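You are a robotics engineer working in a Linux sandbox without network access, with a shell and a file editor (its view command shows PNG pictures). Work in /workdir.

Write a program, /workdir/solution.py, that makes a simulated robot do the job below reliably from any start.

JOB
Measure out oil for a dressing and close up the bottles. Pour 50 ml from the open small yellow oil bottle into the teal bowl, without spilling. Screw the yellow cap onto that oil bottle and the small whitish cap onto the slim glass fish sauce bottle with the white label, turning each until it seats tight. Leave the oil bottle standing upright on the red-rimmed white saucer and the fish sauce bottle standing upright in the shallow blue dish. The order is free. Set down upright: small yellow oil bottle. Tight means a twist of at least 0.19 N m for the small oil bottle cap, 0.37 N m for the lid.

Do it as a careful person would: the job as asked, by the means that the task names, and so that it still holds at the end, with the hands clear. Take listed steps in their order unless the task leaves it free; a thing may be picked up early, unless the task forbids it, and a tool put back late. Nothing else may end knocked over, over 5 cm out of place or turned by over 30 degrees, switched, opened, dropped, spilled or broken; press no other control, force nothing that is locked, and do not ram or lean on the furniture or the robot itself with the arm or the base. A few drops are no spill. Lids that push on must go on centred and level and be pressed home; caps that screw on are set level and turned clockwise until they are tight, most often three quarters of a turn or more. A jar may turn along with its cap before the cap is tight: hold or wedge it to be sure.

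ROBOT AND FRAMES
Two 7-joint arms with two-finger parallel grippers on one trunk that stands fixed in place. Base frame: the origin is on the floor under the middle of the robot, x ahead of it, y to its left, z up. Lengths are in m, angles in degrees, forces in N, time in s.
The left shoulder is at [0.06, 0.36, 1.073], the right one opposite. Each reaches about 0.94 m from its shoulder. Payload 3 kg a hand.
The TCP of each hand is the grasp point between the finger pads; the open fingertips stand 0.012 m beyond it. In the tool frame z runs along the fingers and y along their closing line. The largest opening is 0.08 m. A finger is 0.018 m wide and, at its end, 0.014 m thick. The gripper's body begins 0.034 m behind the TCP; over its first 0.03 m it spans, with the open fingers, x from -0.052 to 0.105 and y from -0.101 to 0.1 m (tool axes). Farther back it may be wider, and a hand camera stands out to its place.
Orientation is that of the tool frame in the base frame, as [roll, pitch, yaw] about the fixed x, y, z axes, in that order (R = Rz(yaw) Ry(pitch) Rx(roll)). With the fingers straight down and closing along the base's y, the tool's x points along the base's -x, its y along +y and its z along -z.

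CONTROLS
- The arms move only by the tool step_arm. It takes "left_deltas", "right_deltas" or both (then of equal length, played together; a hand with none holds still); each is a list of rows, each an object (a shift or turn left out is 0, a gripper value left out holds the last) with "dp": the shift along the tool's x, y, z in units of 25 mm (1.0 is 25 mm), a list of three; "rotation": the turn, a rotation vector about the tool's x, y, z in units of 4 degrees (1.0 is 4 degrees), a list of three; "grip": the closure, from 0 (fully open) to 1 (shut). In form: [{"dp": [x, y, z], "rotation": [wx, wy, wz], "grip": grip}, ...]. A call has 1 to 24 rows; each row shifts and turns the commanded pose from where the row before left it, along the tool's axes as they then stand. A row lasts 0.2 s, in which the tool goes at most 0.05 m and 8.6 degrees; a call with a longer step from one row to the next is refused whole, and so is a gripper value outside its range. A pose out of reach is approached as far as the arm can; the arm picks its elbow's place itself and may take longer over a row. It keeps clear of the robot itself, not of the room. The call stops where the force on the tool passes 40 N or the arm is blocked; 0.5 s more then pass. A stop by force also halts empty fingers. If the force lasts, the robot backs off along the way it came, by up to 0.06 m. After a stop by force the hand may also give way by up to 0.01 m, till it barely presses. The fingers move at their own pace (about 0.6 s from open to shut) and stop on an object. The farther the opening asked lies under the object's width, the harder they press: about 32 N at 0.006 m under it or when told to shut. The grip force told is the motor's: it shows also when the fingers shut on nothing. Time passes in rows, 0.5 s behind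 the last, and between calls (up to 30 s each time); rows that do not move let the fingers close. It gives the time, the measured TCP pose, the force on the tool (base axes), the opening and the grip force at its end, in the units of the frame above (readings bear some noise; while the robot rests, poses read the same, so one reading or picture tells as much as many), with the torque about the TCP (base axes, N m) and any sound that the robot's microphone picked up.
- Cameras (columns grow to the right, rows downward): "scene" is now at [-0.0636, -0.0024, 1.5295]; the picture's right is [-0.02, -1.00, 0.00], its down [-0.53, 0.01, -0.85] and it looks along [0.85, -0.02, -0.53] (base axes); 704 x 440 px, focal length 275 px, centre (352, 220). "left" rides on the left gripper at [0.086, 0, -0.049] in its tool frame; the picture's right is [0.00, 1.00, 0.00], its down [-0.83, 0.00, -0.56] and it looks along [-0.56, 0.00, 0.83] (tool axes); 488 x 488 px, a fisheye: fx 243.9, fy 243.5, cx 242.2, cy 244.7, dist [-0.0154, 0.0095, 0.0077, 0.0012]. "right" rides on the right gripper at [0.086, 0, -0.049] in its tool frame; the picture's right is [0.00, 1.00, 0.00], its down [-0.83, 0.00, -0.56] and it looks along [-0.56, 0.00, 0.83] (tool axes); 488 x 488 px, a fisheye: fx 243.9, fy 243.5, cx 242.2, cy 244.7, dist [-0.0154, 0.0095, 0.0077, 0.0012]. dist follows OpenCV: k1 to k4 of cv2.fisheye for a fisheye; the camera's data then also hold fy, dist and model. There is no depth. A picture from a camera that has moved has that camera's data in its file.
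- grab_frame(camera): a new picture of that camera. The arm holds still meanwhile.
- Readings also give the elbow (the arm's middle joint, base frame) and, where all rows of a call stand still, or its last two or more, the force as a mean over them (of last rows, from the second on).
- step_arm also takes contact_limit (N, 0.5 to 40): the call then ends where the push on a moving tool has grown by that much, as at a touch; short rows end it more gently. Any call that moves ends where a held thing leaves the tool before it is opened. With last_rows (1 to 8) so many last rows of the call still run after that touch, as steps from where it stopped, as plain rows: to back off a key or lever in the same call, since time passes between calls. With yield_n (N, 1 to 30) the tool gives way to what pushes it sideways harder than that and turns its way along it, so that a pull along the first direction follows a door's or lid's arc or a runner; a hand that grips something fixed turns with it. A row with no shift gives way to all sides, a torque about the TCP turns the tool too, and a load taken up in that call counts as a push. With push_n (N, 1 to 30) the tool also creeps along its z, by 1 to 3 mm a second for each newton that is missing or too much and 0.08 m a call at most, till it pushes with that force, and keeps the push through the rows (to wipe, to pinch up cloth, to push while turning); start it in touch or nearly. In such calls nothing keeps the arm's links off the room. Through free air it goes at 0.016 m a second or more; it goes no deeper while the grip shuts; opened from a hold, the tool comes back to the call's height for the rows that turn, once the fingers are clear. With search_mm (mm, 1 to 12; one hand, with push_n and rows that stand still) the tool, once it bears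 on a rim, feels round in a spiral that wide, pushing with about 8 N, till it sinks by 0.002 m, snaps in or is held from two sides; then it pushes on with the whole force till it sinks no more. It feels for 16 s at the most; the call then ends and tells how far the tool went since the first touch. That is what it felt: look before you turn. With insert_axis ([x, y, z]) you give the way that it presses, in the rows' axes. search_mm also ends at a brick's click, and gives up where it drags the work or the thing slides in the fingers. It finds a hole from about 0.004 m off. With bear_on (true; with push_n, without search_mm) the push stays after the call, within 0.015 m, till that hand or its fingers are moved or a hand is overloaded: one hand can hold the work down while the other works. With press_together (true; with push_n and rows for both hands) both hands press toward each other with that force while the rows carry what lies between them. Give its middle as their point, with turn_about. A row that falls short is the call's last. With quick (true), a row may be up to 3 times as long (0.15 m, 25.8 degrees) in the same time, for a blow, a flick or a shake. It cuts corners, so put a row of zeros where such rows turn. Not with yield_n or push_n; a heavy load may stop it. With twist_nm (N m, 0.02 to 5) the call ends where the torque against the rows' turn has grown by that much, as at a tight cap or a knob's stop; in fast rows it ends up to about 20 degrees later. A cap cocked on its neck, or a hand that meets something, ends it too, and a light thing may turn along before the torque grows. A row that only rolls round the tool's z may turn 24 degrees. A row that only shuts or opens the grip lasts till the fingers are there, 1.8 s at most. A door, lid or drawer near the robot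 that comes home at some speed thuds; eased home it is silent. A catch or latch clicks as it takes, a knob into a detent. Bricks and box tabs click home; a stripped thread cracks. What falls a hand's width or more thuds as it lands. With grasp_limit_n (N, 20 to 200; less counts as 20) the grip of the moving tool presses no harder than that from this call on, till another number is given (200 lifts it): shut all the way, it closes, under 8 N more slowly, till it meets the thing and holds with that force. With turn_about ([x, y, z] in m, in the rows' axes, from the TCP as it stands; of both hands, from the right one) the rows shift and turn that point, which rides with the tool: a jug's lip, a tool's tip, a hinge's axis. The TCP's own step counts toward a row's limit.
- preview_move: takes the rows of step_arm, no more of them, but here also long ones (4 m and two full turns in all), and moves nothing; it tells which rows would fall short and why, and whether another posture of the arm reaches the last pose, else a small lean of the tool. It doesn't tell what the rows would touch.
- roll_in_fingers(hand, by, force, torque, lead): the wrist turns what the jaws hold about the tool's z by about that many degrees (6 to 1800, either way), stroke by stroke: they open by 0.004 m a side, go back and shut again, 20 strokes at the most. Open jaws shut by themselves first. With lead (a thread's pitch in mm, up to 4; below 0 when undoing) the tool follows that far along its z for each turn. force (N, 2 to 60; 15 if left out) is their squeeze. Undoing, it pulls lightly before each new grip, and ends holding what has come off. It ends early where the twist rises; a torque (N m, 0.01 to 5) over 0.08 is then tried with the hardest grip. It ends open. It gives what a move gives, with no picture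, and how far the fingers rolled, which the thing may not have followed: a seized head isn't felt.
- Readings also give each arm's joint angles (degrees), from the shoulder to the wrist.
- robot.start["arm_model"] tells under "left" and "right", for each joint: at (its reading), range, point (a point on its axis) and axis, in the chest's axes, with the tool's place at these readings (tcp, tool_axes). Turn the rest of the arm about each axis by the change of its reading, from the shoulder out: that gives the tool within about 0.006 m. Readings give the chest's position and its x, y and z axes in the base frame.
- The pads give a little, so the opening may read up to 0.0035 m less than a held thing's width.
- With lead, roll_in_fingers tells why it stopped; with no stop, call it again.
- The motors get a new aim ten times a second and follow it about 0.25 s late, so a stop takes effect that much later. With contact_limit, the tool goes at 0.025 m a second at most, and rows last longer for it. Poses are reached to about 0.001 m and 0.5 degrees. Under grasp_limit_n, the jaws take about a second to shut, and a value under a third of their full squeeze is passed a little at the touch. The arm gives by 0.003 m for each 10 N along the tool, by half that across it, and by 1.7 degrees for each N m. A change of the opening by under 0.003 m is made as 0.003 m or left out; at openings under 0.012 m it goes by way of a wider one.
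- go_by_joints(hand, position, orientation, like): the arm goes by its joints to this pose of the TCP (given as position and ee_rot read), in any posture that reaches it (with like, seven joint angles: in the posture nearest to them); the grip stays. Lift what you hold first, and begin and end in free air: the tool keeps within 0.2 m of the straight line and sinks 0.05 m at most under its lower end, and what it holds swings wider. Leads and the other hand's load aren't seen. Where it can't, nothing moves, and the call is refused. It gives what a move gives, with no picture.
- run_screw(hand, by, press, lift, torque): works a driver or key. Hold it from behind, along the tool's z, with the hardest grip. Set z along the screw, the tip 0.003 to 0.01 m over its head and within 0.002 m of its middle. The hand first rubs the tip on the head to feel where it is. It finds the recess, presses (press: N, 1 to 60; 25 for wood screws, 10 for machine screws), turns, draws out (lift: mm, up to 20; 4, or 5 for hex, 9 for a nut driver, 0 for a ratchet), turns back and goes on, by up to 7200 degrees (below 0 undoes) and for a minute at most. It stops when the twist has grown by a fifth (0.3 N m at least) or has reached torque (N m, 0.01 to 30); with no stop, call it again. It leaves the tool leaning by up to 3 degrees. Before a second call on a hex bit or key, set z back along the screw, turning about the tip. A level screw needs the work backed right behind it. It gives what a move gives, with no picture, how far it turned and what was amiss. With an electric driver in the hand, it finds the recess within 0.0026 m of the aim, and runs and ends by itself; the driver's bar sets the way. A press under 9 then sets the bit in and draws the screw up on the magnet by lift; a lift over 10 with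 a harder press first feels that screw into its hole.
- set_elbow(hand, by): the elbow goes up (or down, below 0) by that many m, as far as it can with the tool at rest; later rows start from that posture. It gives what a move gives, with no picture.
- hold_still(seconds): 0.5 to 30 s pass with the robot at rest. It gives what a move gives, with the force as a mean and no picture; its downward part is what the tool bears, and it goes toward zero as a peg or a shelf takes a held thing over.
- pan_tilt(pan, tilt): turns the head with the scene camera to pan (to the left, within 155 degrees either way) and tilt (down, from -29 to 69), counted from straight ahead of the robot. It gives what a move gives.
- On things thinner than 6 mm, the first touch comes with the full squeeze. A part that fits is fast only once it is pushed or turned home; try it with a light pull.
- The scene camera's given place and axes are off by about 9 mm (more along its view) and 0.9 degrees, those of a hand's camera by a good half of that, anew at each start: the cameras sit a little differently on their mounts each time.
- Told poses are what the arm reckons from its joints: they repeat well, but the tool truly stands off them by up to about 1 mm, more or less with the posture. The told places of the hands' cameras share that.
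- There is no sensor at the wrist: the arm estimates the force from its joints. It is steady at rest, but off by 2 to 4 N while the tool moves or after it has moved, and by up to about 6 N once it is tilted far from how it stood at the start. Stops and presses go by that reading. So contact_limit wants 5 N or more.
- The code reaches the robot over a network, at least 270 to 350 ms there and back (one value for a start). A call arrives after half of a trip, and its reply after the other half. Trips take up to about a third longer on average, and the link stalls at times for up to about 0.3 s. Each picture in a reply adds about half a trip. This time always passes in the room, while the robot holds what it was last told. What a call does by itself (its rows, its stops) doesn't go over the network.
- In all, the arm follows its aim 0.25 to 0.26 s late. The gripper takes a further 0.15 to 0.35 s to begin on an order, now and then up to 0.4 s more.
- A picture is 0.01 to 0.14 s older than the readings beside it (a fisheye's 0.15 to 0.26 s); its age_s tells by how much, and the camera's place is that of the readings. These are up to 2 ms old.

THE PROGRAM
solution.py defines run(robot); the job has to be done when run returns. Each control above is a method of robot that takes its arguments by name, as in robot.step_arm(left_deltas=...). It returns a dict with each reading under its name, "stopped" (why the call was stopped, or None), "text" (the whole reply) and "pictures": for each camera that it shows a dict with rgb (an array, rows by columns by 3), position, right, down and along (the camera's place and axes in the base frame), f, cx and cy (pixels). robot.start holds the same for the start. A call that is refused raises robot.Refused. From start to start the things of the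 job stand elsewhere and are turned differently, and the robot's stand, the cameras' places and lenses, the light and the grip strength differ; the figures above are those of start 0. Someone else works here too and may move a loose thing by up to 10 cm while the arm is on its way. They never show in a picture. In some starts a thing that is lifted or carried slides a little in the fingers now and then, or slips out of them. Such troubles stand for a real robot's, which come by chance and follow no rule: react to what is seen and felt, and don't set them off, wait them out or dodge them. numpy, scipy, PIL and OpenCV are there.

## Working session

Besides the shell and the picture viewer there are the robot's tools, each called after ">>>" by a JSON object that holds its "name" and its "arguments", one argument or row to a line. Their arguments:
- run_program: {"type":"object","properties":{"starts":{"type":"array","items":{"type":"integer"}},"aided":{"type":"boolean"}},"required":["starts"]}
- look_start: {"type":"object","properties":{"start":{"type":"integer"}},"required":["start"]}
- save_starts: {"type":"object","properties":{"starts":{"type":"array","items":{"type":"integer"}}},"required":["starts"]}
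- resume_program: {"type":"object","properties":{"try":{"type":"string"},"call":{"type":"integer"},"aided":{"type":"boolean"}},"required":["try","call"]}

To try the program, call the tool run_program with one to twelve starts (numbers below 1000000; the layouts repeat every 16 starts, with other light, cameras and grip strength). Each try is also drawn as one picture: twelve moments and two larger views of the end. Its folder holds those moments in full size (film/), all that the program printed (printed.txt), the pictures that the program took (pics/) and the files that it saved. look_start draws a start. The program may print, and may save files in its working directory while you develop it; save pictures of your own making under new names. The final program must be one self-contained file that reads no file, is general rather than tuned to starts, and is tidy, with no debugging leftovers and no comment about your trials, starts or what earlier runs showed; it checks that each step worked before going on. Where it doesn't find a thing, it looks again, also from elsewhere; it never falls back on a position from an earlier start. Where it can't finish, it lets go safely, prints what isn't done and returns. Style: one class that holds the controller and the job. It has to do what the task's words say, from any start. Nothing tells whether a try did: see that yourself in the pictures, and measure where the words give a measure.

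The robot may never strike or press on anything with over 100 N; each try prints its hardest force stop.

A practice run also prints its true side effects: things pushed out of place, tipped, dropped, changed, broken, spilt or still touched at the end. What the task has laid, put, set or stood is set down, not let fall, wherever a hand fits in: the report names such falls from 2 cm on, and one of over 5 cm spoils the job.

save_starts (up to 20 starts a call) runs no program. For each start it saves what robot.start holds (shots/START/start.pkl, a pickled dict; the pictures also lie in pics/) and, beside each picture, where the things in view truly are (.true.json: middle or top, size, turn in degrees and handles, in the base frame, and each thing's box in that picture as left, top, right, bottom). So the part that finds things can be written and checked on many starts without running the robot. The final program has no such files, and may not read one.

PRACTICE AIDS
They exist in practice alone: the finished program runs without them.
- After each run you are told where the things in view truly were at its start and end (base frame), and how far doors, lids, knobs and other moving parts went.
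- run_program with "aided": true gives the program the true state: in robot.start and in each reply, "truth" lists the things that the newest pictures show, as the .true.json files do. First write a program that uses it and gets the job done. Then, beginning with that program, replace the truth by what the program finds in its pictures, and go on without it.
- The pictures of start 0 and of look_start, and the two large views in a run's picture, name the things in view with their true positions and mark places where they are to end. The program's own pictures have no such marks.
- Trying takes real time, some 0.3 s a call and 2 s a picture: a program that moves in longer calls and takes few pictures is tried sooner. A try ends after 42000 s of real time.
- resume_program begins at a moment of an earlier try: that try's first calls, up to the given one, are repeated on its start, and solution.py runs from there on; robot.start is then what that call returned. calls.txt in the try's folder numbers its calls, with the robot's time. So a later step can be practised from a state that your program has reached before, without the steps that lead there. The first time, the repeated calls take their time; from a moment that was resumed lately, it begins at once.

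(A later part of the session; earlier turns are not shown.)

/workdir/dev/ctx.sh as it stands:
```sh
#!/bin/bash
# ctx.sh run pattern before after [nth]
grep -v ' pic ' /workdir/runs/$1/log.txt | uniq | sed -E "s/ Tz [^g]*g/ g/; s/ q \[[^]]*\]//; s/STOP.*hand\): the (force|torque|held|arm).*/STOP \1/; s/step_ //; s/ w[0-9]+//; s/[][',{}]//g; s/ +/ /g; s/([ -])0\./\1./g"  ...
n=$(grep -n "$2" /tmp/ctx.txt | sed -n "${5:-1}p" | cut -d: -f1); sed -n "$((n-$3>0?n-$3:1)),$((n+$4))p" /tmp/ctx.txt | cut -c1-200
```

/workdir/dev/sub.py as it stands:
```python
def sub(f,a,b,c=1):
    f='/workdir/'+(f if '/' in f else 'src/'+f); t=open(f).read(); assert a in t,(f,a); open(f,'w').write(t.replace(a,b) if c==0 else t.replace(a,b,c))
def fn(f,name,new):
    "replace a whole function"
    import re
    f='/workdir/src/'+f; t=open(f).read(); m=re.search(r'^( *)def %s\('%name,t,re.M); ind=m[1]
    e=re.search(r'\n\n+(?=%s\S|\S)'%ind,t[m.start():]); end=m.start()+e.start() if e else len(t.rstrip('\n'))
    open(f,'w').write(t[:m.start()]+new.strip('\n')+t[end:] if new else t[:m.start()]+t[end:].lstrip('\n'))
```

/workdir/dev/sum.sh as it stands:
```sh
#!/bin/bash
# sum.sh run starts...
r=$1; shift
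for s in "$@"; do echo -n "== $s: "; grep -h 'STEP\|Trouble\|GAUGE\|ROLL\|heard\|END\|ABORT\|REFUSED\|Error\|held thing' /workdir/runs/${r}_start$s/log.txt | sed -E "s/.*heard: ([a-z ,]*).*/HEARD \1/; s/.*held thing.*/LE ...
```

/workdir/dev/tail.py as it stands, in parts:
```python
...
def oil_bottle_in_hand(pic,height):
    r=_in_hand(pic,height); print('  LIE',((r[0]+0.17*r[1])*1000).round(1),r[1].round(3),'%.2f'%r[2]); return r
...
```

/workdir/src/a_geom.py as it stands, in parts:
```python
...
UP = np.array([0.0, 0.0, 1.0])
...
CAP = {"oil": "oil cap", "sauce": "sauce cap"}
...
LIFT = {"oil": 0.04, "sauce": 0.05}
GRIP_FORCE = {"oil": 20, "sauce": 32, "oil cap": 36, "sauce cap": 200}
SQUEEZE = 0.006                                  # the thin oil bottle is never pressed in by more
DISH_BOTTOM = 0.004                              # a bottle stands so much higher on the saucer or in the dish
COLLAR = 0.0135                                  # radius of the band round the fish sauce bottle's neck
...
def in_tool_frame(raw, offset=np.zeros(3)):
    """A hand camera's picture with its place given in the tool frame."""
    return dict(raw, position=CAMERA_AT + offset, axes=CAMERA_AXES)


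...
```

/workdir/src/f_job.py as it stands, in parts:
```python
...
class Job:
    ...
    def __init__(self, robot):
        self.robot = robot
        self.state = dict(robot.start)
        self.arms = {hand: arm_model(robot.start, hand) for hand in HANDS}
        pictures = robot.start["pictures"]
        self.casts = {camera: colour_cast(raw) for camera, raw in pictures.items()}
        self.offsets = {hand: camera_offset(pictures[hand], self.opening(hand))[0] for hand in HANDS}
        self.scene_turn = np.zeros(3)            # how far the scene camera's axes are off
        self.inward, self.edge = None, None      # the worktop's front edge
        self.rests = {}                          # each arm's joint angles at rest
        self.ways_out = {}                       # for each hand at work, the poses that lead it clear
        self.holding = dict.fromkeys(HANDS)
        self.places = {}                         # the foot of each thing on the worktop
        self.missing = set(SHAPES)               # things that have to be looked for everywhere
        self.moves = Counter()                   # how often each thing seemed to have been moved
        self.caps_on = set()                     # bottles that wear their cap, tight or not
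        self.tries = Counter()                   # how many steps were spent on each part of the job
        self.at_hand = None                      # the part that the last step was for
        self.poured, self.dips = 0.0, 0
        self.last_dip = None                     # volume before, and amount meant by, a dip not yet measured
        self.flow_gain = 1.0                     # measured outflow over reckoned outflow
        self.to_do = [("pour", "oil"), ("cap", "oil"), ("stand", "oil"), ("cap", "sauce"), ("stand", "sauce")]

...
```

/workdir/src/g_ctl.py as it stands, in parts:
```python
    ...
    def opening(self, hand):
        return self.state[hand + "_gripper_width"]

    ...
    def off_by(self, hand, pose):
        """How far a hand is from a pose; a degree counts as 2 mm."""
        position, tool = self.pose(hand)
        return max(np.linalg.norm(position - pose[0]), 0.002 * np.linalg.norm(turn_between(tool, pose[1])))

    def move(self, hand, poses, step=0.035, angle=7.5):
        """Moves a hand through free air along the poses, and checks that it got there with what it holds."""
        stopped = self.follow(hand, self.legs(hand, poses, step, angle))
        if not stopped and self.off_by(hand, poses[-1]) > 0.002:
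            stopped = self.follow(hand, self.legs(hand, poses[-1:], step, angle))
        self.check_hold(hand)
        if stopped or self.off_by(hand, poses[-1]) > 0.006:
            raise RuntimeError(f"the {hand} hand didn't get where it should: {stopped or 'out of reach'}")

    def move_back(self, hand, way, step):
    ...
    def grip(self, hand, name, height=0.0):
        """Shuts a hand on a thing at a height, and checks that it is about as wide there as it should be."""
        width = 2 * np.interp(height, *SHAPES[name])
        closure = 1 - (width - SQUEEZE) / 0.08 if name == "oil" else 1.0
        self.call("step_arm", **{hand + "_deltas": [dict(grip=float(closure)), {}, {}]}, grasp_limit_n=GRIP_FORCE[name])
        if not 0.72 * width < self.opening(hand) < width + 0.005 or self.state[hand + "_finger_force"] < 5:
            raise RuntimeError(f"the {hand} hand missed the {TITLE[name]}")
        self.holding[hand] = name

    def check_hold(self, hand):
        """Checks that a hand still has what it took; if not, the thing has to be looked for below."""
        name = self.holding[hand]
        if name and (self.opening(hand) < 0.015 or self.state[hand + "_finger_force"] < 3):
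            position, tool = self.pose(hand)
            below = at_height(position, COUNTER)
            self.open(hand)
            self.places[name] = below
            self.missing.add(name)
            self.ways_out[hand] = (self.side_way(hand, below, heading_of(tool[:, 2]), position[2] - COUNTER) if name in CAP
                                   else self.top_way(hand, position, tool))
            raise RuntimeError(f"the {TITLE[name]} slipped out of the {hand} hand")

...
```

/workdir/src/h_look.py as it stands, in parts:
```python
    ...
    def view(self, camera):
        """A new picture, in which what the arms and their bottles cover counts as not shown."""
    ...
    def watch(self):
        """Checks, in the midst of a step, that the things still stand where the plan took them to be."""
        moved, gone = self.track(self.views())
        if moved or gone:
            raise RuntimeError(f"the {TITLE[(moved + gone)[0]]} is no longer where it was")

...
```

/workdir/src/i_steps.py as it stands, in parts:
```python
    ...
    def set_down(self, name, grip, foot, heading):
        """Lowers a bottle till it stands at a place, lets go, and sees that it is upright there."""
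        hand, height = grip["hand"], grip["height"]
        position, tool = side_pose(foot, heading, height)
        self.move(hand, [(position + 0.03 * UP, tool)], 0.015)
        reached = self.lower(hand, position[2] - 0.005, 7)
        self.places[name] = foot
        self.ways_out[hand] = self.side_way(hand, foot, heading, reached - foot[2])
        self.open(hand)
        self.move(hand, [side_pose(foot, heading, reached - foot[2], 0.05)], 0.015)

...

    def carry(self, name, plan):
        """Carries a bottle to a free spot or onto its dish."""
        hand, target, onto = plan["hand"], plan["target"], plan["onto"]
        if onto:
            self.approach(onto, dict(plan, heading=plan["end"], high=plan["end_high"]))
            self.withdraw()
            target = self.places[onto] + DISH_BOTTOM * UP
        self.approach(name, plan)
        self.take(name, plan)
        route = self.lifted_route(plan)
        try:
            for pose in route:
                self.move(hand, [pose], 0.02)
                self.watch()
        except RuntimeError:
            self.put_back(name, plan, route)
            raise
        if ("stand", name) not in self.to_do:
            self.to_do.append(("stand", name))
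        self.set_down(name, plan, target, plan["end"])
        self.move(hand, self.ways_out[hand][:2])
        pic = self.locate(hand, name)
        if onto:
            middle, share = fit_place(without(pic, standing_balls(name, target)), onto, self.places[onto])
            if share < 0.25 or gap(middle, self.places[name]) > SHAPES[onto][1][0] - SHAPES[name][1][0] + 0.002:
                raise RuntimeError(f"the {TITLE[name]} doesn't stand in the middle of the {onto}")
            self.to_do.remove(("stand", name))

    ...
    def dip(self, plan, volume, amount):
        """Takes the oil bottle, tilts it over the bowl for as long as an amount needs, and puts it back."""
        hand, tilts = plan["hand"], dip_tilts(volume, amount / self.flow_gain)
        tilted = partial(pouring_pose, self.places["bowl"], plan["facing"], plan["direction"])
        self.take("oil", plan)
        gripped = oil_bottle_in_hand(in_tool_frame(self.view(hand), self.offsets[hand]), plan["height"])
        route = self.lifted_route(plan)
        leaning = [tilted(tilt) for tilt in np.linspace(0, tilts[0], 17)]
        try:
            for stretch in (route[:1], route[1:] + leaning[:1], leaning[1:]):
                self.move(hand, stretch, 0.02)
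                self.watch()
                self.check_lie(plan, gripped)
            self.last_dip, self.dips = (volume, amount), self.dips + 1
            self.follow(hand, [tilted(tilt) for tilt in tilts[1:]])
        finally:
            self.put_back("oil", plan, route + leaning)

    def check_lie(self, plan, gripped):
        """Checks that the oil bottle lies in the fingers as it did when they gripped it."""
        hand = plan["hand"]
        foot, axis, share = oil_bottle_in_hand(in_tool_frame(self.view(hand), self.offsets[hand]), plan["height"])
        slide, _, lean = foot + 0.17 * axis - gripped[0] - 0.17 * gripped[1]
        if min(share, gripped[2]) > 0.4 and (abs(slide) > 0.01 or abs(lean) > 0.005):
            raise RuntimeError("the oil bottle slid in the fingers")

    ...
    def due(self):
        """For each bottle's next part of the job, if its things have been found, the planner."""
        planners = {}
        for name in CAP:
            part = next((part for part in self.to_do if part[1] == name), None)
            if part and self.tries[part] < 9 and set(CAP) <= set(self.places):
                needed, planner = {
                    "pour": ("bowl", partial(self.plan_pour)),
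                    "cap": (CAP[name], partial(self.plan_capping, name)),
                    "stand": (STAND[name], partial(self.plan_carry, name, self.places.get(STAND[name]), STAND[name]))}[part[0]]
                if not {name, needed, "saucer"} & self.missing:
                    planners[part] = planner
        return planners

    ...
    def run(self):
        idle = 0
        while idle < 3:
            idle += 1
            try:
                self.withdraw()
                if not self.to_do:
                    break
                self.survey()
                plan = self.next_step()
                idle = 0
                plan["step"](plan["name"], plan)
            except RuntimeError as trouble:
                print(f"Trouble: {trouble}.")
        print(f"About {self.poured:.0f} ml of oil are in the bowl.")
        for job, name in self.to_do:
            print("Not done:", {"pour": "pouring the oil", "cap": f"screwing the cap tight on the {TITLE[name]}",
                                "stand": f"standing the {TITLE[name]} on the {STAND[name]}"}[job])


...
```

```bash
cd /workdir/runs; for s in 1 2 4 5 10 11 12 13 14 15 19 23; do echo -n "$s: "; grep -h "grasp_limit_n': 20}" 015_start$s/log.txt | sed -E 's/.* g 0\.0([0-9]+) ([0-9.]+) .*/\1:\2/' | tr '\n' ' '; echo; done; for s in 0 1 2 3 4 5 6 7 8 9 12 14; do echo -n "13/$s: "; grep -h "grasp_limit_n" 013_start$s/log.txt | sed -E 's/.* g 0\.0([0-9]+) ([0-9.]+) .*/\1:\2/' | grep '^[56]' | head -9| tr '\n' ' '; echo; done; cd ../dev;  ./ctx.sh 015_start14 "Trouble" 34 -26; ./ctx.sh 013_start14 "grasp" 1 26 | grep -v 'INHAND'
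```

```text
1: 657:7.1 65:4.8 65:0.1 657:3.5 653:4.2 65:5.9 
2: 669:8.6 667:8.4 665:7.9 658:4.8 667:8.0 66:3.0 658:3.7 66:2.8 658:3.3 
4: 656:4.1 662:8.0 656:6.4 656:5.2 656:5.2 659:3.8 656:5.7 659:4.6 656:5.1 
5: 67:8.7 67:7.9 666:7.5 659:3.8 67:6.9 667:6.5 664:6.3 
10: 66:4.9 66:4.4 66:4.0 669:6.3 658:3.5 658:3.7 658:3.7 658:3.5 66:3.9 
11: 66:4.3 656:7.7 
12: 667:10.2 667:7.6 659:4.4 659:3.8 659:4.0 659:4.2 659:3.5 659:4.2 659:3.6 
13: 672:9.3 
14: 686:14.8 651:4.4 656:4.6 651:4.6 651:3.9 653:4.8 653:4.2 653:4.7 653:4.4 
15: 669:9.3 662:7.4 659:5.6 658:3.8 658:3.1 653:5.1 
19: 668:5.6 655:5.7 
23: 666:6.1 656:4.2 656:3.7 659:2.8 659:3.9 656:3.2 656:4.5 656:3.3 
13/0: 608:26.2 607:26.3 617:29.6 612:29.8 59:31.1 
13/1: 617:23.5 601:24.1 594:25.4 
13/2: 61:24.7 591:27.4 559:28.1 57:25.9 584:30.3 
13/3: 618:25.6 609:26.2 63:25.6 633:28.8 6:27.2 
13/4: 626:28.2 621:28.2 621:26.7 643:28.0 64:27.9 64:26.4 616:26.7 
13/5: 637:26.0 637:26.1 638:25.2 637:26.3 637:25.7 637:26.8 637:26.8 637:25.1 637:25.5 
13/6: 636:24.7 636:23.8 636:24.9 631:23.2 648:23.2 626:23.0 
13/7: 634:23.4 634:22.7 634:22.7 646:23.3 628:24.6 
13/8: 645:22.9 643:23.0 643:24.1 645:24.9 647:24.0 647:25.0 
13/9: 631:28.2 629:28.6 629:27.9 634:27.6 631:28.2 
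13/12: 64:24.7 64:24.8 64:24.5 643:23.7 64:25.3 64:24.5 
13/14: 583:27.5 567:26.8 61:32.7 
27 l t31.4 .5188 .1566 1.0199 F 1.0 2.7 -1.9 g .0799 .0 
 FIT oil -.9 .5 .80
29 l t33.7 .5647 .1702 1.0199 F .8 2.3 -3.3 g .0799 .0 
30 l t36.5 .5646 .1703 1.0203 F 1.0 2.3 -3.2 g .0686 14.8 grasp_limit_n: 20 
 INHAND oil 23. . 3. 0 .0
 LIE 68.2 -.4 2.6 1. -.012 -.014 .77
32 l t38.9 .5638 .1704 1.0594 F 1.4 1.0 -8.3 g .0664 11.2 
 INHAND oil 22. . 3. 0 .0
 INHAND oil 22. . 3. 0 .0
29 l t32.8 .5643 .1713 1.0201 F .4 1.6 -2.5 g .0799 .0 
30 l t35.2 .5639 .1708 1.0207 F -.1 1.7 .9 g .0583 27.5 grasp_limit_n: 30 EXTRA heard: crack
 LIE 62.2 -.1 4.5 .997 -.016 -.074 .58
32 l t37.1 .5645 .1711 1.0589 F 1.6 1.0 -5.8 g .0581 27.2 
 LIE 62.3 -.1 4.6 .997 -.015 -.071 .56
36 l t40.7 .6163 .1917 1.0477 F .4 2.7 -7.1 g .0581 27.8 
 LIE 62.4 -.2 4.6 .998 -.014 -.066 .58
40 l t46.6 .6175 .1897 1.0154 F .9 1.1 -6.5 g .0583 27.6 
 LIE 62.1 -.1 4.4 .996 -.014 -.083 .64
44 l t52.5 .6175 .1901 1.0162 F 2.5 2.3 -4.5 g .0583 27.3 
45 l t57.6 .5646 .1714 1.0607 F 1.7 2.0 -7.9 g .0581 26.1 
46 l t58.7 .5641 .1699 1.0495 F 1.9 2.3 -6.4 g .0581 27.2 
47 l t63.1 .5642 .1701 1.0207 F 1.3 1.9 -5.3 g .0581 26.9 contact_limit: 7 STOP force
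48 l t64.5 .5643 .17 1.0209 F 1.0 1.4 -1.3 g .0799 .1 
49 l t66.2 .5188 .1569 1.0206 F .7 1.1 -2.3 g .0799 .1 
50 l t67.2 .5238 .1583 1.0197 F 1.6 2.1 -2.5 g .0799 .1 
 TRUTH MOVED oil .639 .186 1.02 .568 .171 1.043 0
 FIT oil 4.7 1.5 .72
 FIT oil 4.7 1.5 .73
 LEVEL .1297 .08
GAUGE 454.7 poured 54.6 gain 1.26 (509.26108087101875 34.0)
```

```bash
cd /workdir; for s in 14 2 23 1 15; do grep -m1 "grasp_limit_n': 20}" runs/015_start$s/log.txt | cut -c1-20; done; grep -n -m2 grasp runs/015_start14/calls.txt | cut -c1-150; sed -n 28,32p runs/015_start14/calls.txt | cut -c1-100; cat > solution.py <<'E'
def run(robot):
    def g(w,lim,n=2):
        r=robot.step_arm(left_deltas=[dict(grip=1-w/80)]+[{}]*n,grasp_limit_n=lim)
        return '%d/%d %.1f:%.1f%s'%(w,lim,1000*r['left_gripper_width'],r['left_finger_force'],' CRACK' if 'crack' in r['text'] else '')
    for lim in (20,24,200):
        out=[]
        for w in (61,59,58,57):
            out+=[g(w,lim),g(w,lim,10).split(' ',1)[1],'|']; g(76,lim,0)
        print(*out)
    print(g(0,20),g(0,20,10),g(76,20),g(0,24),g(0,24,10))
E
```

```text
30 step_ l t36.5 w15
30 step_ l t36.7 w8 
30 step_ l t36.1 w9 
30 step_ l t36.5 w11
140 step_ l t202.7 w
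28 31.8 s grab_frame
29 33.7 s step_arm
30 36.5 s step_arm
31 36.9 s grab_frame
32 38.9 s step_arm
```

>>> {"name": "resume_program", "arguments": {
  "try": "015_start14",
  "call": 29
}}

```text
start 14: the program ran to its end; ended at 128 s after 41 calls; force stops 0; side effects: small oil is still touched; picture: runs/016_start14/film.png
truly, at the start (base frame, m): fish sauce bottle middle [0.588, -0.081, 1.004], turned -93.0 degrees; shallow dish middle [0.79, -0.104, 0.935], turned 71.0 degrees; small oil bottle middle [0.568, 0.171, 1.043], turned -42.0 degrees; cheese bowl middle [0.771, 0.144, 0.948], turned -83.0 degrees; saucer middle [0.803, 0.613, 0.927], turned 43.0 degrees; lid middle [0.618, -0.011, 0.929], turned -83.0 degrees
truly, at the end (base frame, m): fish sauce bottle middle [0.588, -0.081, 1.004], turned -93.0 degrees; shallow dish middle [0.79, -0.104, 0.935], turned 71.0 degrees; small oil bottle middle [0.566, 0.171, 1.043], turned -44.0 degrees; cheese bowl middle [0.771, 0.144, 0.948], turned -83.0 degrees; saucer middle [0.803, 0.613, 0.927], turned 43.0 degrees; small oil bottle cap middle [0.618, 0.322, 0.927], turned -83.0 degrees; lid middle [0.618, -0.011, 0.929], turned -83.0 degrees; tall plastic tub middle [0.956, 0.272, 1.056], turned -83.0 degrees; tall tub lid middle [0.956, 0.272, 1.196], turned -83.0 degrees
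61/20 64.8:17.3 64.3:19.2 | 59/20 64.3:18.8 64.3:18.2 | 58/20 64.8:16.6 64.3:18.5 | 57/20 64.5:17.8 64.5:17.1 |
61/24 64.3:18.1 64.3:18.5 | 59/24 64.0:19.9 64.0:19.6 | 58/24 64.0:20.0 64.0:20.3 | 57/24 64.3:18.5 64.3:18.6 |
61/200 64.3:18.3 64.3:17.8 | 59/200 62.1:17.6 62.4:18.2 | 58/200 61.3:19.4 61.6:20.8 | 57/200 61.3:23.6 61.6:21.2 |
0/20 62.1:18.8 0/20 62.1:18.6 76/20 75.9:0.1 0/24 61.8:19.3 0/24 61.8:19.7
```

>>> {"name": "resume_program", "arguments": {
  "try": "015_start2",
  "call": 29
}}

```text
start 2: the program ran to its end; ended at 127 s after 41 calls; force stops 0; side effects: small oil is still touched; picture: runs/017_start2/film.png
truly, at the start (base frame, m): fish sauce bottle middle [0.633, -0.029, 1.004], turned 2.0 degrees; shallow dish middle [0.818, -0.28, 0.935], turned 66.0 degrees; small oil bottle middle [0.817, 0.15, 1.043], turned 25.0 degrees; cheese bowl middle [0.802, -0.024, 0.948], turned -131.0 degrees; saucer middle [0.733, 0.399, 0.927], turned 85.0 degrees; lid middle [0.674, -0.112, 0.929], turned -92.0 degrees; small oil bottle cap middle [0.727, 0.217, 0.927], turned -92.0 degrees
truly, at the end (base frame, m): fish sauce bottle middle [0.633, -0.029, 1.004], turned 2.0 degrees; shallow dish middle [0.818, -0.28, 0.935], turned 66.0 degrees; small oil bottle middle [0.816, 0.152, 1.043], turned 31.0 degrees; cheese bowl middle [0.802, -0.024, 0.948], turned -131.0 degrees; saucer middle [0.733, 0.399, 0.927], turned 85.0 degrees; small oil bottle cap middle [0.727, 0.217, 0.927], turned -92.0 degrees; tall plastic tub middle [1.053, 0.115, 1.056], turned -92.0 degrees; tall tub lid middle [1.053, 0.115, 1.196], turned -92.0 degrees; lid middle [0.674, -0.112, 0.929], turned -92.0 degrees; annatto tub middle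 [1.066, -0.082, 1.163], turned -92.0 degrees; annatto tub lid middle [1.066, -0.082, 1.191], turned -92.0 degrees; storage box middle [1.062, -0.176, 1.025], turned -92.0 degrees; colander middle [0.864, 0.142, 0.606], turned -92.0 degrees; storage box lid middle [1.062, -0.176, 1.134], turned -92.0 degrees
61/20 64.9:16.2 64.9:16.4 | 59/20 65.1:16.5 65.1:16.2 | 58/20 65.1:17.2 64.9:16.4 | 57/20 65.3:15.5 65.1:17.7 |
61/24 64.9:16.5 64.9:16.4 | 59/24 64.4:18.3 64.4:18.2 | 58/24 63.7:21.4 63.7:21.9 | 57/24 63.9:20.6 63.9:20.7 |
61/200 65.1:16.2 65.1:15.7 | 59/200 64.4:22.0 64.4:18.4 | 58/200 62.6:24.0 63.3:19.4 | 57/200 62.8:19.9 62.8:19.5 |
0/20 63.5:16.7 0/20 63.5:16.6 76/20 76.4:0.0 0/24 62.6:21.7 0/24 62.6:21.9
```

>>> {"name": "resume_program", "arguments": {
  "try": "015_start23",
  "call": 29
}}

```text
start 23: the program ran to its end; ended at 126 s after 41 calls; force stops 0; side effects: small oil is still touched; picture: runs/018_start23/film.png
truly, at the start (base frame, m): fish sauce bottle middle [0.657, -0.108, 1.004], turned -85.0 degrees; shallow dish middle [0.797, -0.151, 0.935], turned 32.0 degrees; small oil bottle middle [0.603, 0.101, 1.043], turned -62.0 degrees; cheese bowl middle [0.749, 0.055, 0.948], turned -80.0 degrees; saucer middle [0.74, 0.592, 0.927], turned -158.0 degrees; lid middle [0.618, -0.061, 0.929], turned -88.0 degrees; small oil bottle cap middle [0.644, 0.27, 0.927], turned -88.0 degrees
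truly, at the end (base frame, m): fish sauce bottle middle [0.657, -0.108, 1.004], turned -85.0 degrees; shallow dish middle [0.797, -0.151, 0.935], turned 32.0 degrees; small oil bottle middle [0.602, 0.103, 1.043], turned -70.0 degrees; cheese bowl middle [0.749, 0.055, 0.948], turned -80.0 degrees; saucer middle [0.74, 0.592, 0.927], turned -158.0 degrees; lid middle [0.618, -0.061, 0.929], turned -88.0 degrees; small oil bottle cap middle [0.644, 0.27, 0.927], turned -88.0 degrees; tall plastic tub middle [0.978, 0.194, 1.056], turned -88.0 degrees; tall tub lid middle [0.978, 0.194, 1.196], turned -88.0 degrees; annatto tub middle [1.006, 0.0, 1.163], turned -88.0 degrees
61/20 64.3:14.3 64.3:13.9 | 59/20 63.4:17.9 63.4:17.7 | 58/20 63.4:16.8 63.4:17.6 | 57/20 63.4:17.2 63.4:17.5 |
61/24 63.7:15.6 63.7:15.0 | 59/24 62.7:21.5 62.7:21.3 | 58/24 62.4:23.7 62.4:23.1 | 57/24 62.4:21.7 62.4:21.7 |
61/200 63.7:12.2 63.7:12.1 | 59/200 62.4:16.1 62.4:16.6 | 58/200 61.4:18.3 61.4:18.8 | 57/200 61.4:20.4 61.4:20.6 |
0/20 61.8:16.7 0/20 61.8:16.6 76/20 75.8:0.0 0/24 60.8:22.9 0/24 60.8:22.0
```

```bash
cd /workdir/runs; for r in 015_start{1,2,4,5,10,11,12,13,14,15,19,23} 013_start{0,3,6,7,8,9}; do echo -n "$r $(grep -m1 LEVEL $r/log.txt | cut -c9-14): "; awk '/ g 0\./{for(i=1;i<NF;i++) if($i=="g") f=$(i+2)} /INHAND oil \[/{ if($NF>30) printf "%s/%s@%s ",$(NF-1),$NF,f}' $r/log.txt | tr ' ' '\n' | uniq | tr '\n' ' '; echo; done
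```

```text
015_start1 0.1618: 59/69.1@7.1 
015_start2 0.1401: 66/72.6@8.5 64/72.6@9.0 63/72.6@9.0 56/72.7@3.2 62/72.5@8.5 
015_start4 0.1473: 62/71.4@7.3 59/71.6@6.8 54/71.6@6.5 55/71.6@6.1 54/71.8@7.0 55/71.6@6.4 
015_start5 0.1438: 60/71.7@9.1 67/72.2@9.2 60/72.2@9.2 53/72.1@5.8 61/72.0@7.3 64/71.9@7.6 61/72.1@6.3 
015_start10 0.1633: 60/68.9@7.8 
015_start11 0.1733: 54/66.1@5.7 53/66.1@5.7 
015_start12 0.1363: 62/73.2@10.6 60/72.9@7.0 59/72.9@7.0 
015_start13 0.1605: 54/69.2@10.8 
015_start14 0.1457: 52/71.9@7.6 
015_start15 0.1238: 58/74.1@10.0 65/74.2@6.9 60/74.4@4.2 
015_start19 0.1456: 59/72.5@4.7 58/72.5@4.7 55/71.8@4.7 
015_start23 0.1707: 55/67.1@5.7 
013_start0 0.1524: 71/71.2@26.2 72/72.3@26.8 
013_start3 0.1333: 73/73.2@25.8 75/74.8@25.9 
013_start6 0.1524: 71/70.6@25.4 72/72.1@24.8 73/72.4@24.7 
013_start7 0.1367: 73/73.0@24.0 74/73.9@23.5 73/73.9@23.5 74/74.7@23.6 
013_start8 0.1609: 69/69.3@23.7 71/70.8@24.1 71/71.5@24.0 
013_start9 0.1350: 73/72.9@28.1 74/74.5@28.9 
```

```bash
cd /workdir/dev; grep -h LIE ../runs/013_start*/log.txt | awk '{print $NF}' | sort -n | head -8 | tr '\n' ' '; echo; grep -h LIE ../runs/015_start*/log.txt | awk '{print $NF}' | sort -n | head -40 | tr '\n' ' '; echo; ./ctx.sh 015_start1 "Trouble" 16 4 | grep -v LIE; ./sum.sh 015 11 13 | cut -c1-150
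```

```text
0.41 0.41 0.42 0.42 0.42 0.42 0.44 0.44 
0.00 0.00 0.00 0.00 0.00 0.00 0.00 0.00 0.00 0.00 0.00 0.00 0.00 0.00 0.00 0.00 0.00 0.00 0.00 0.00 0.00 0.00 0.00 0.00 0.00 0.00 0.00 0.00 0.26 0.34 0.46 0.52 0.57 0.67 0.70 0.70 0.70 0.72 0.72 0.72 
 INHAND oil 23. -. 4. 0 .0
32 l t38.6 .8331 .172 1.059 F -2.7 -.5 -2.6 g .0657 7.2 
 INHAND oil 23. . 4. 0 .1
 INHAND oil 23. . 4. 0 .1
36 l t42.2 .8448 .1265 1.0484 F -1.5 -.3 -3.8 g .0657 7.7 
 INHAND oil 23. -1. 3. 0 .4
 INHAND oil 23. -1. 3. 0 .4
40 l t47.9 .844 .1259 1.0192 F -.7 1.6 -4.1 g .0657 7.1 
 INHAND oil 21. . 1. 59 69.1
 INHAND oil 21. . 1. 59 69.1
44 l t53.8 .8454 .1237 1.0196 F -1.7 -.9 -5.8 g .0657 6.8 
45 l t58.5 .8445 .1394 1.0586 F -.8 1.0 .7 g .065 5.0 STOP held
Trouble: the left hand didnt get where it should: stopped in row 19 (left hand): the held thing left the tool; the commanded pose is now the measured one.
46 l t60.5 .8444 .1397 1.0577 F -2.3 2.7 3.5 g .0799 .0 
47 l t64.1 .6854 .2538 1.3116 F -1.8 .3 1.6 g .0799 .1 
48 l t65.1 .6838 .2538 1.3098 F -1.3 .4 1.3 g .0799 .1 
49 go_by l t69.1 .4596 .3779 1.3392 F -1.9 -1.2 .9 g .0799 .1 
== 11:   pour oil  l t9 r0.64 G0.0 LEFT-TOOL T:the left hand missed the oil bottle.
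 pour oil  l t51 r0.57 G0.0 LEFT-TOOL LEFT-TOOL HEARD thud
 carry sauce  r t141 r1.1
 cap sauce  l t221 r1.1 R226 R30! R5!
 carry sauce dish l t370 r1.35 T:the left hand didnt get
 carry sauce dish l t412 r1.35 T:the left hand didnt get
 carry sauce dish l t454 r1.35 T:the left hand didnt get
 carry sauce dish l t498 r1.35 T:the left hand didnt get
 carry sauce dish l t539 r1.35 T:the left hand didnt get
 carry sauce dish l t582 r1.35 T:the left hand didnt get
 carry sauce dish l t624 r1.35 T:the left hand didnt get
 carry sauce dish l t668 r1.35 T:the left hand didnt get ABORT END t690 w6955 
== 13:   pour oil  l t8 r1.32 G0.0 T:the oil bottle cant be made out HEARD thud
 carry sauce  r t97 r0.36
 shift_cap sauce cap  r t194 r0.37
 carry sauce  r t272 r1.1
 cap sauce  r t347 r1.1 R221 R27! R5!
 carry sauce dish r t475 r1.44 T:not found: oil. T:not found: oil. T:not found: oil. END t611 w7281 
```

```bash
cd /workdir/dev; ./ctx.sh 015_start13 "Trouble" 14 6 | grep -v LIE; echo; ./ctx.sh 015_start11 "Trouble" 4 1; echo;  ./ctx.sh 015_start11 "STEP carry sauce dish" 0 22 | cut -c1-160; grep -h "STEP" ../runs/015_start13/log.txt | cut -c1-60
```

```text
 INHAND oil 23. . -1. 54 69.2
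 INHAND oil 23. . -1. 54 69.2
44 l t52.4 .7634 .0639 1.0189 F -.8 -.8 -8.1 g .0672 10.7 
45 l t57.8 .7833 .0558 1.0597 F -1.8 -.8 -6.2 g .0672 10.2 
46 l t58.8 .7835 .0556 1.0505 F -.1 -.7 -6.2 g .0672 9.3 
47 l t62.8 .7839 .055 1.0247 F -.4 -.6 -4.9 g .0672 9.6 contact_limit: 7 STOP force
48 l t64.3 .7838 .055 1.0247 F .9 -2.2 -6.2 g .0672 9.3 contact_limit: 7 STOP force
49 l t66.1 .7837 .055 1.0251 F -.1 .4 -.8 g .0801 .0 
50 l t67.7 .7542 .0929 1.024 F .6 -1.6 -2.1 g .0801 .0 
51 l t68.9 .7578 .0892 1.0344 F -1.4 .9 -1.2 g .0801 .1 
 TRUTH MOVED oil .753 .046 1.027 .769 .072 1.041 31
 FIT oil 16.4 -19. .00
 FIT oil -26.4 -91. .10
Trouble: the oil bottle cant be made out where it should be.
53 l t72.6 .6329 .1287 1.3097 F .1 1.2 -2.6 g .0801 .0 EXTRA heard: thud
54 go_by l t76.7 .458 .3996 1.3394 F 1.0 1.2 -2.6 g .0801 .1 
 TRUTH MOVED oil .769 .072 1.041 .733 .14 .954 90
 TRACK | bowl .91 | dish .89 | saucer 1.01 | sauce .68 | oil cap .00<0.13@125 | sauce cap .46? | ( oil cap)
58 go_by l t81.1 .6197 .3243 1.31 F -.6 1.7 -1.5 g .0801 .0 
60 go_by l t83.4 .5925 .0828 1.31 F .6 1.4 -1.8 g .0801 .1 

27 l t38.0 .4711 .5778 1.0205 F 2.0 -.1 -1.7 g .0799 .0 
 FIT oil -.3 -.4 .85
29 l t40.3 .4882 .6216 1.0196 F 3.1 -1.3 -.5 g .0799 .0 
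30 l t42.5 .4883 .6216 1.0198 F 2.8 -.9 -.1 g .066 4.3 grasp_limit_n: 20 STOP held
Trouble: the left hand missed the oil bottle.
31 l t44.0 .4883 .6216 1.0198 F 2.9 -.9 -.4 g .0799 .0 

STEP carry sauce dish l t370 plan 0s rating: 1.35 hand: left heading: 19.37 height: .13 end: 39.37 cost: .05 name: sauce onto: dish bowl-5.7 -6.3 oil-193.9 252.
228 go_by l t373.9 .6573 .1455 1.3102 F 2.8 1.1 -1.4 g .0799 .0 
232 l t377.4 .693 .1765 1.24 F 2.9 -1.2 -1.2 g .0799 .1 
236 l t380.9 .7136 .1917 1.1497 F 2.6 -.5 -1.8 g .0799 .0 
240 l t384.2 .7198 .1961 1.1408 F 3.2 -.9 2.8 g .0799 .1 STOP force
Trouble: the left hand didnt get where it should: stopped in row 3 (left hand): the force on the tool passed its limit at 51 N (the readings are from after the 
241 l t386.4 .6548 .1425 1.3072 F 1.9 .1 -4.0 g .0799 .0 
242 l t387.5 .6578 .1469 1.3097 F 3.5 -1.1 -2.1 g .0799 .2 
243 go_by l t391.3 .3312 .6538 1.3397 F .1 .7 -1.5 g .0799 .2 
247 go_by l t395.8 .215 .6533 1.3101 F .0 1.2 -.5 g .0799 .1 
249 go_by l t398.8 .374 .4595 1.3102 F -.6 1.3 -.8 g .0799 .1 
251 go_by l t403.1 .3317 .654 1.3392 F -.1 .4 -1.3 g .0799 .1 
252 go_by r t405.6 .5316 .0124 1.3094 F -.1 1.3 .2 g .0796 .0 
254 go_by r t408.5 .3911 .1393 1.3096 F -.4 .9 .5 g .0796 .1 
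256 go_by r t411.8 .402 -.1525 1.3409 F -.2 .3 -.7 g .0796 .1 
 SEARCH | oil .00<0.17@404/0.14 -193.9 252.8
STEP carry sauce dish l t412 plan 0s rating: 1.35 hand: left heading: 19.37 height: .13 end: 39.37 cost: .05 name: sauce onto: dish bowl-4.8 -3.2 oil-193.9 252.
257 go_by l t416.1 .6576 .146 1.31 F 3.2 -.4 -2.8 g .0799 .1 
261 l t419.7 .6923 .1754 1.2403 F 1.2 -1.2 -.3 g .0799 .0 
265 l t423.1 .7144 .1923 1.1503 F 2.8 -.1 -1.7 g .0799 .0 
269 l t426.7 .7213 .1953 1.1401 F 2.9 -1.4 3.0 g .0799 .1 STOP force
Trouble: the left hand didnt get where it should: stopped in row 3 (left hand): the force on the tool passed its limit at 61 N (the readings are from after the 
270 l t428.9 .6562 .1447 1.3086 F 3.3 .3 -1.4 g .0799 .1 
STEP pour oil  l t8 w48 plan 1s {'rating': 1.32, 'hand': 'le
STEP carry sauce  r t97 w2963 plan 27s {'rating': 0.36, 'han
STEP shift_cap sauce cap  r t194 w4478 plan 22s {'rating': 0
STEP carry sauce  r t272 w5011 plan 2s {'rating': 1.1, 'hand
STEP cap sauce  r t347 w5551 plan 0s {'rating': 1.1, 'hand':
STEP carry sauce dish r t475 w6395 plan 0s {'rating': 1.44, 
```

```bash
cd /workdir/dev && cat > x.py <<'E'
from sub import *
sub('a_geom.py','''GRIP_FORCE = {"oil": 20, "sauce": 32, "oil cap": 36, "sauce cap": 200}
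SQUEEZE = 0.006                                  # the thin oil bottle is never pressed in by more
''','''GRIP_FORCE = {"oil": 21, "sauce": 32, "oil cap": 36, "sauce cap": 200}       # the oil bottle is thin plastic
''')
sub('g_ctl.py','''        closure = 1 - (width - SQUEEZE) / 0.08 if name == "oil" else 1.0
''','')
sub('g_ctl.py','dict(grip=float(closure))','dict(grip=1.0)')
sub('g_ctl.py',''' or self.state[hand + "_finger_force"] < 5:''',':')
sub('g_ctl.py','''(self.opening(hand) < 0.015 or self.state[hand + "_finger_force"] < 3)''','''(self.opening(hand) < 0.015 or "left the tool" in (self.state.get("stopped") or ""))''')
sub('i_steps.py','''if min(share, gripped[2]) > 0.4 and (abs(slide) > 0.01 or abs(lean) > 0.005):''','''if share < gripped[2] - 0.45 or (min(share, gripped[2]) > 0.4 and (abs(slide) > 0.01 or abs(lean) > 0.005)):''')
sub('i_steps.py',''' and set(CAP) <= set(self.places):''',':')
sub('i_steps.py','''{name, needed, "saucer"}''','''{*CAP, needed, "saucer"}''')
E
python x.py; grep -n "LEFT\|held thing" ../runs/013_start4/log.txt | cut -c1-220; grep -h LIE ../runs/013_start{0,1,2,3,4,6,7,8,9,12,14}/log.txt | awk '{printf "%s ", $NF; if(NR%4==0) printf "| "}' | sed 's/0\././g'
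```

```text
638:409 step_ l t612.4 w8 [0.6641, 0.2289, 1.0671] F [-0.9, 0.8, -2.5] Tz 0.08 -0.18 g 0.0 24.1 q [-3, 13, 16, 103, -4, 65, -117]  STOP stopped in row 5 (left hand): the held thing left the tool; the commanded pose is no
.70 .70 .66 .58 | .69 .70 .66 .53 | .48 .47 .48 .50 | .48 .47 .50 .48 | .48 .48 .47 .47 | .56 .52 .55 .47 | .53 .45 .44 .42 | .62 .61 .66 .62 | .66 .64 .62 .64 | .75 .73 .77 .61 | .77 .77 .77 .62 | .86 .86 .86 .67 | .89 .91 .81 .69 | .86 .86 .78 .62 | .41 .45 .47 .42 | .41 .45 .44 .42 | .48 .45 .45 .42 | .56 .59 .64 .59 | .61 .61 .67 .62 | .58 .56 .61 .59 | .80 .80 .78 .62 | .77 .78 .80 .62 | .70 .67 .73 .56 | .70 .70 .73 .61 | .64 .62 .66 .52 | .58 .56 .58 .64 | 
```

```bash
cd /workdir/dev && cat > x.py <<'E'
from sub import *
sub('g_ctl.py','''(self.opening(hand) < 0.015 or "left the tool" in (self.state.get("stopped") or ""))''','''self.opening(hand) < (0.052 if name == "oil" else 0.015)''')
fn('i_steps.py','check_lie','')
sub('i_steps.py','''    def carry(self, name, plan):''','''    def convey(self, name, plan, stretches):
        """Moves a bottle along stretches of a way, checking on the other things and on its lie in the fingers after each."""
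        hand = plan["hand"]

        def lie():
            foot, axis, share = oil_bottle_in_hand(in_tool_frame(self.view(hand), self.offsets[hand]), plan["height"])
            return foot + 0.17 * axis, share

        gripped, clear = lie() if name == "oil" else (None, 0.0)
        for stretch in stretches:
            self.move(hand, stretch, 0.02)
            self.watch()
            if clear > 0.35:
                shoulder, share = lie()
                slide, _, lean = abs(shoulder - gripped)
                if share < 0.45 * clear or slide > 0.01 or lean > 0.005:
                    raise RuntimeError("the oil bottle slid in the fingers")

    def carry(self, name, plan):''')
sub('i_steps.py','''            for pose in route:
                self.move(hand, [pose], 0.02)
                self.watch()
''','''            self.convey(name, plan, [[pose] for pose in route])
''')
sub('i_steps.py','''        gripped = oil_bottle_in_hand(in_tool_frame(self.view(hand), self.offsets[hand]), plan["height"])
''','')
sub('i_steps.py','''            for stretch in (route[:1], route[1:] + leaning[:1], leaning[1:]):
                self.move(hand, stretch, 0.02)
                self.watch()
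                self.check_lie(plan, gripped)
''','''            self.convey("oil", plan, [route[:1], route[1:] + leaning[:1], leaning[1:]])
''')
sub('i_steps.py','[(position + 0.03 * UP, tool)], 0.015)','[(position + (LIFT[name] - DISH_BOTTOM) * UP, tool)], 0.015)')
sub('g_ctl.py','''        if stopped or self.off_by(hand, poses[-1]) > 0.006:
''','''        if stopped or self.off_by(hand, poses[-1]) > 0.006:
            self.bumps += bool(stopped)
''')
sub('f_job.py','''        self.at_hand = None ''','''        self.bumps = 0                           # how often a move through free air was stopped
        self.at_hand = None ''')
sub('i_steps.py','''                if not self.to_do:
''','''                if not self.to_do or self.bumps > 2:
''')
E
python x.py; cd ..; ./build.sh dev; grep -c "didn't get where" runs/01[235]_start*/log.txt | grep -v ':0'
```

```text
1683 solution.py
runs/015_start1/log.txt:1
runs/015_start11/log.txt:9
```

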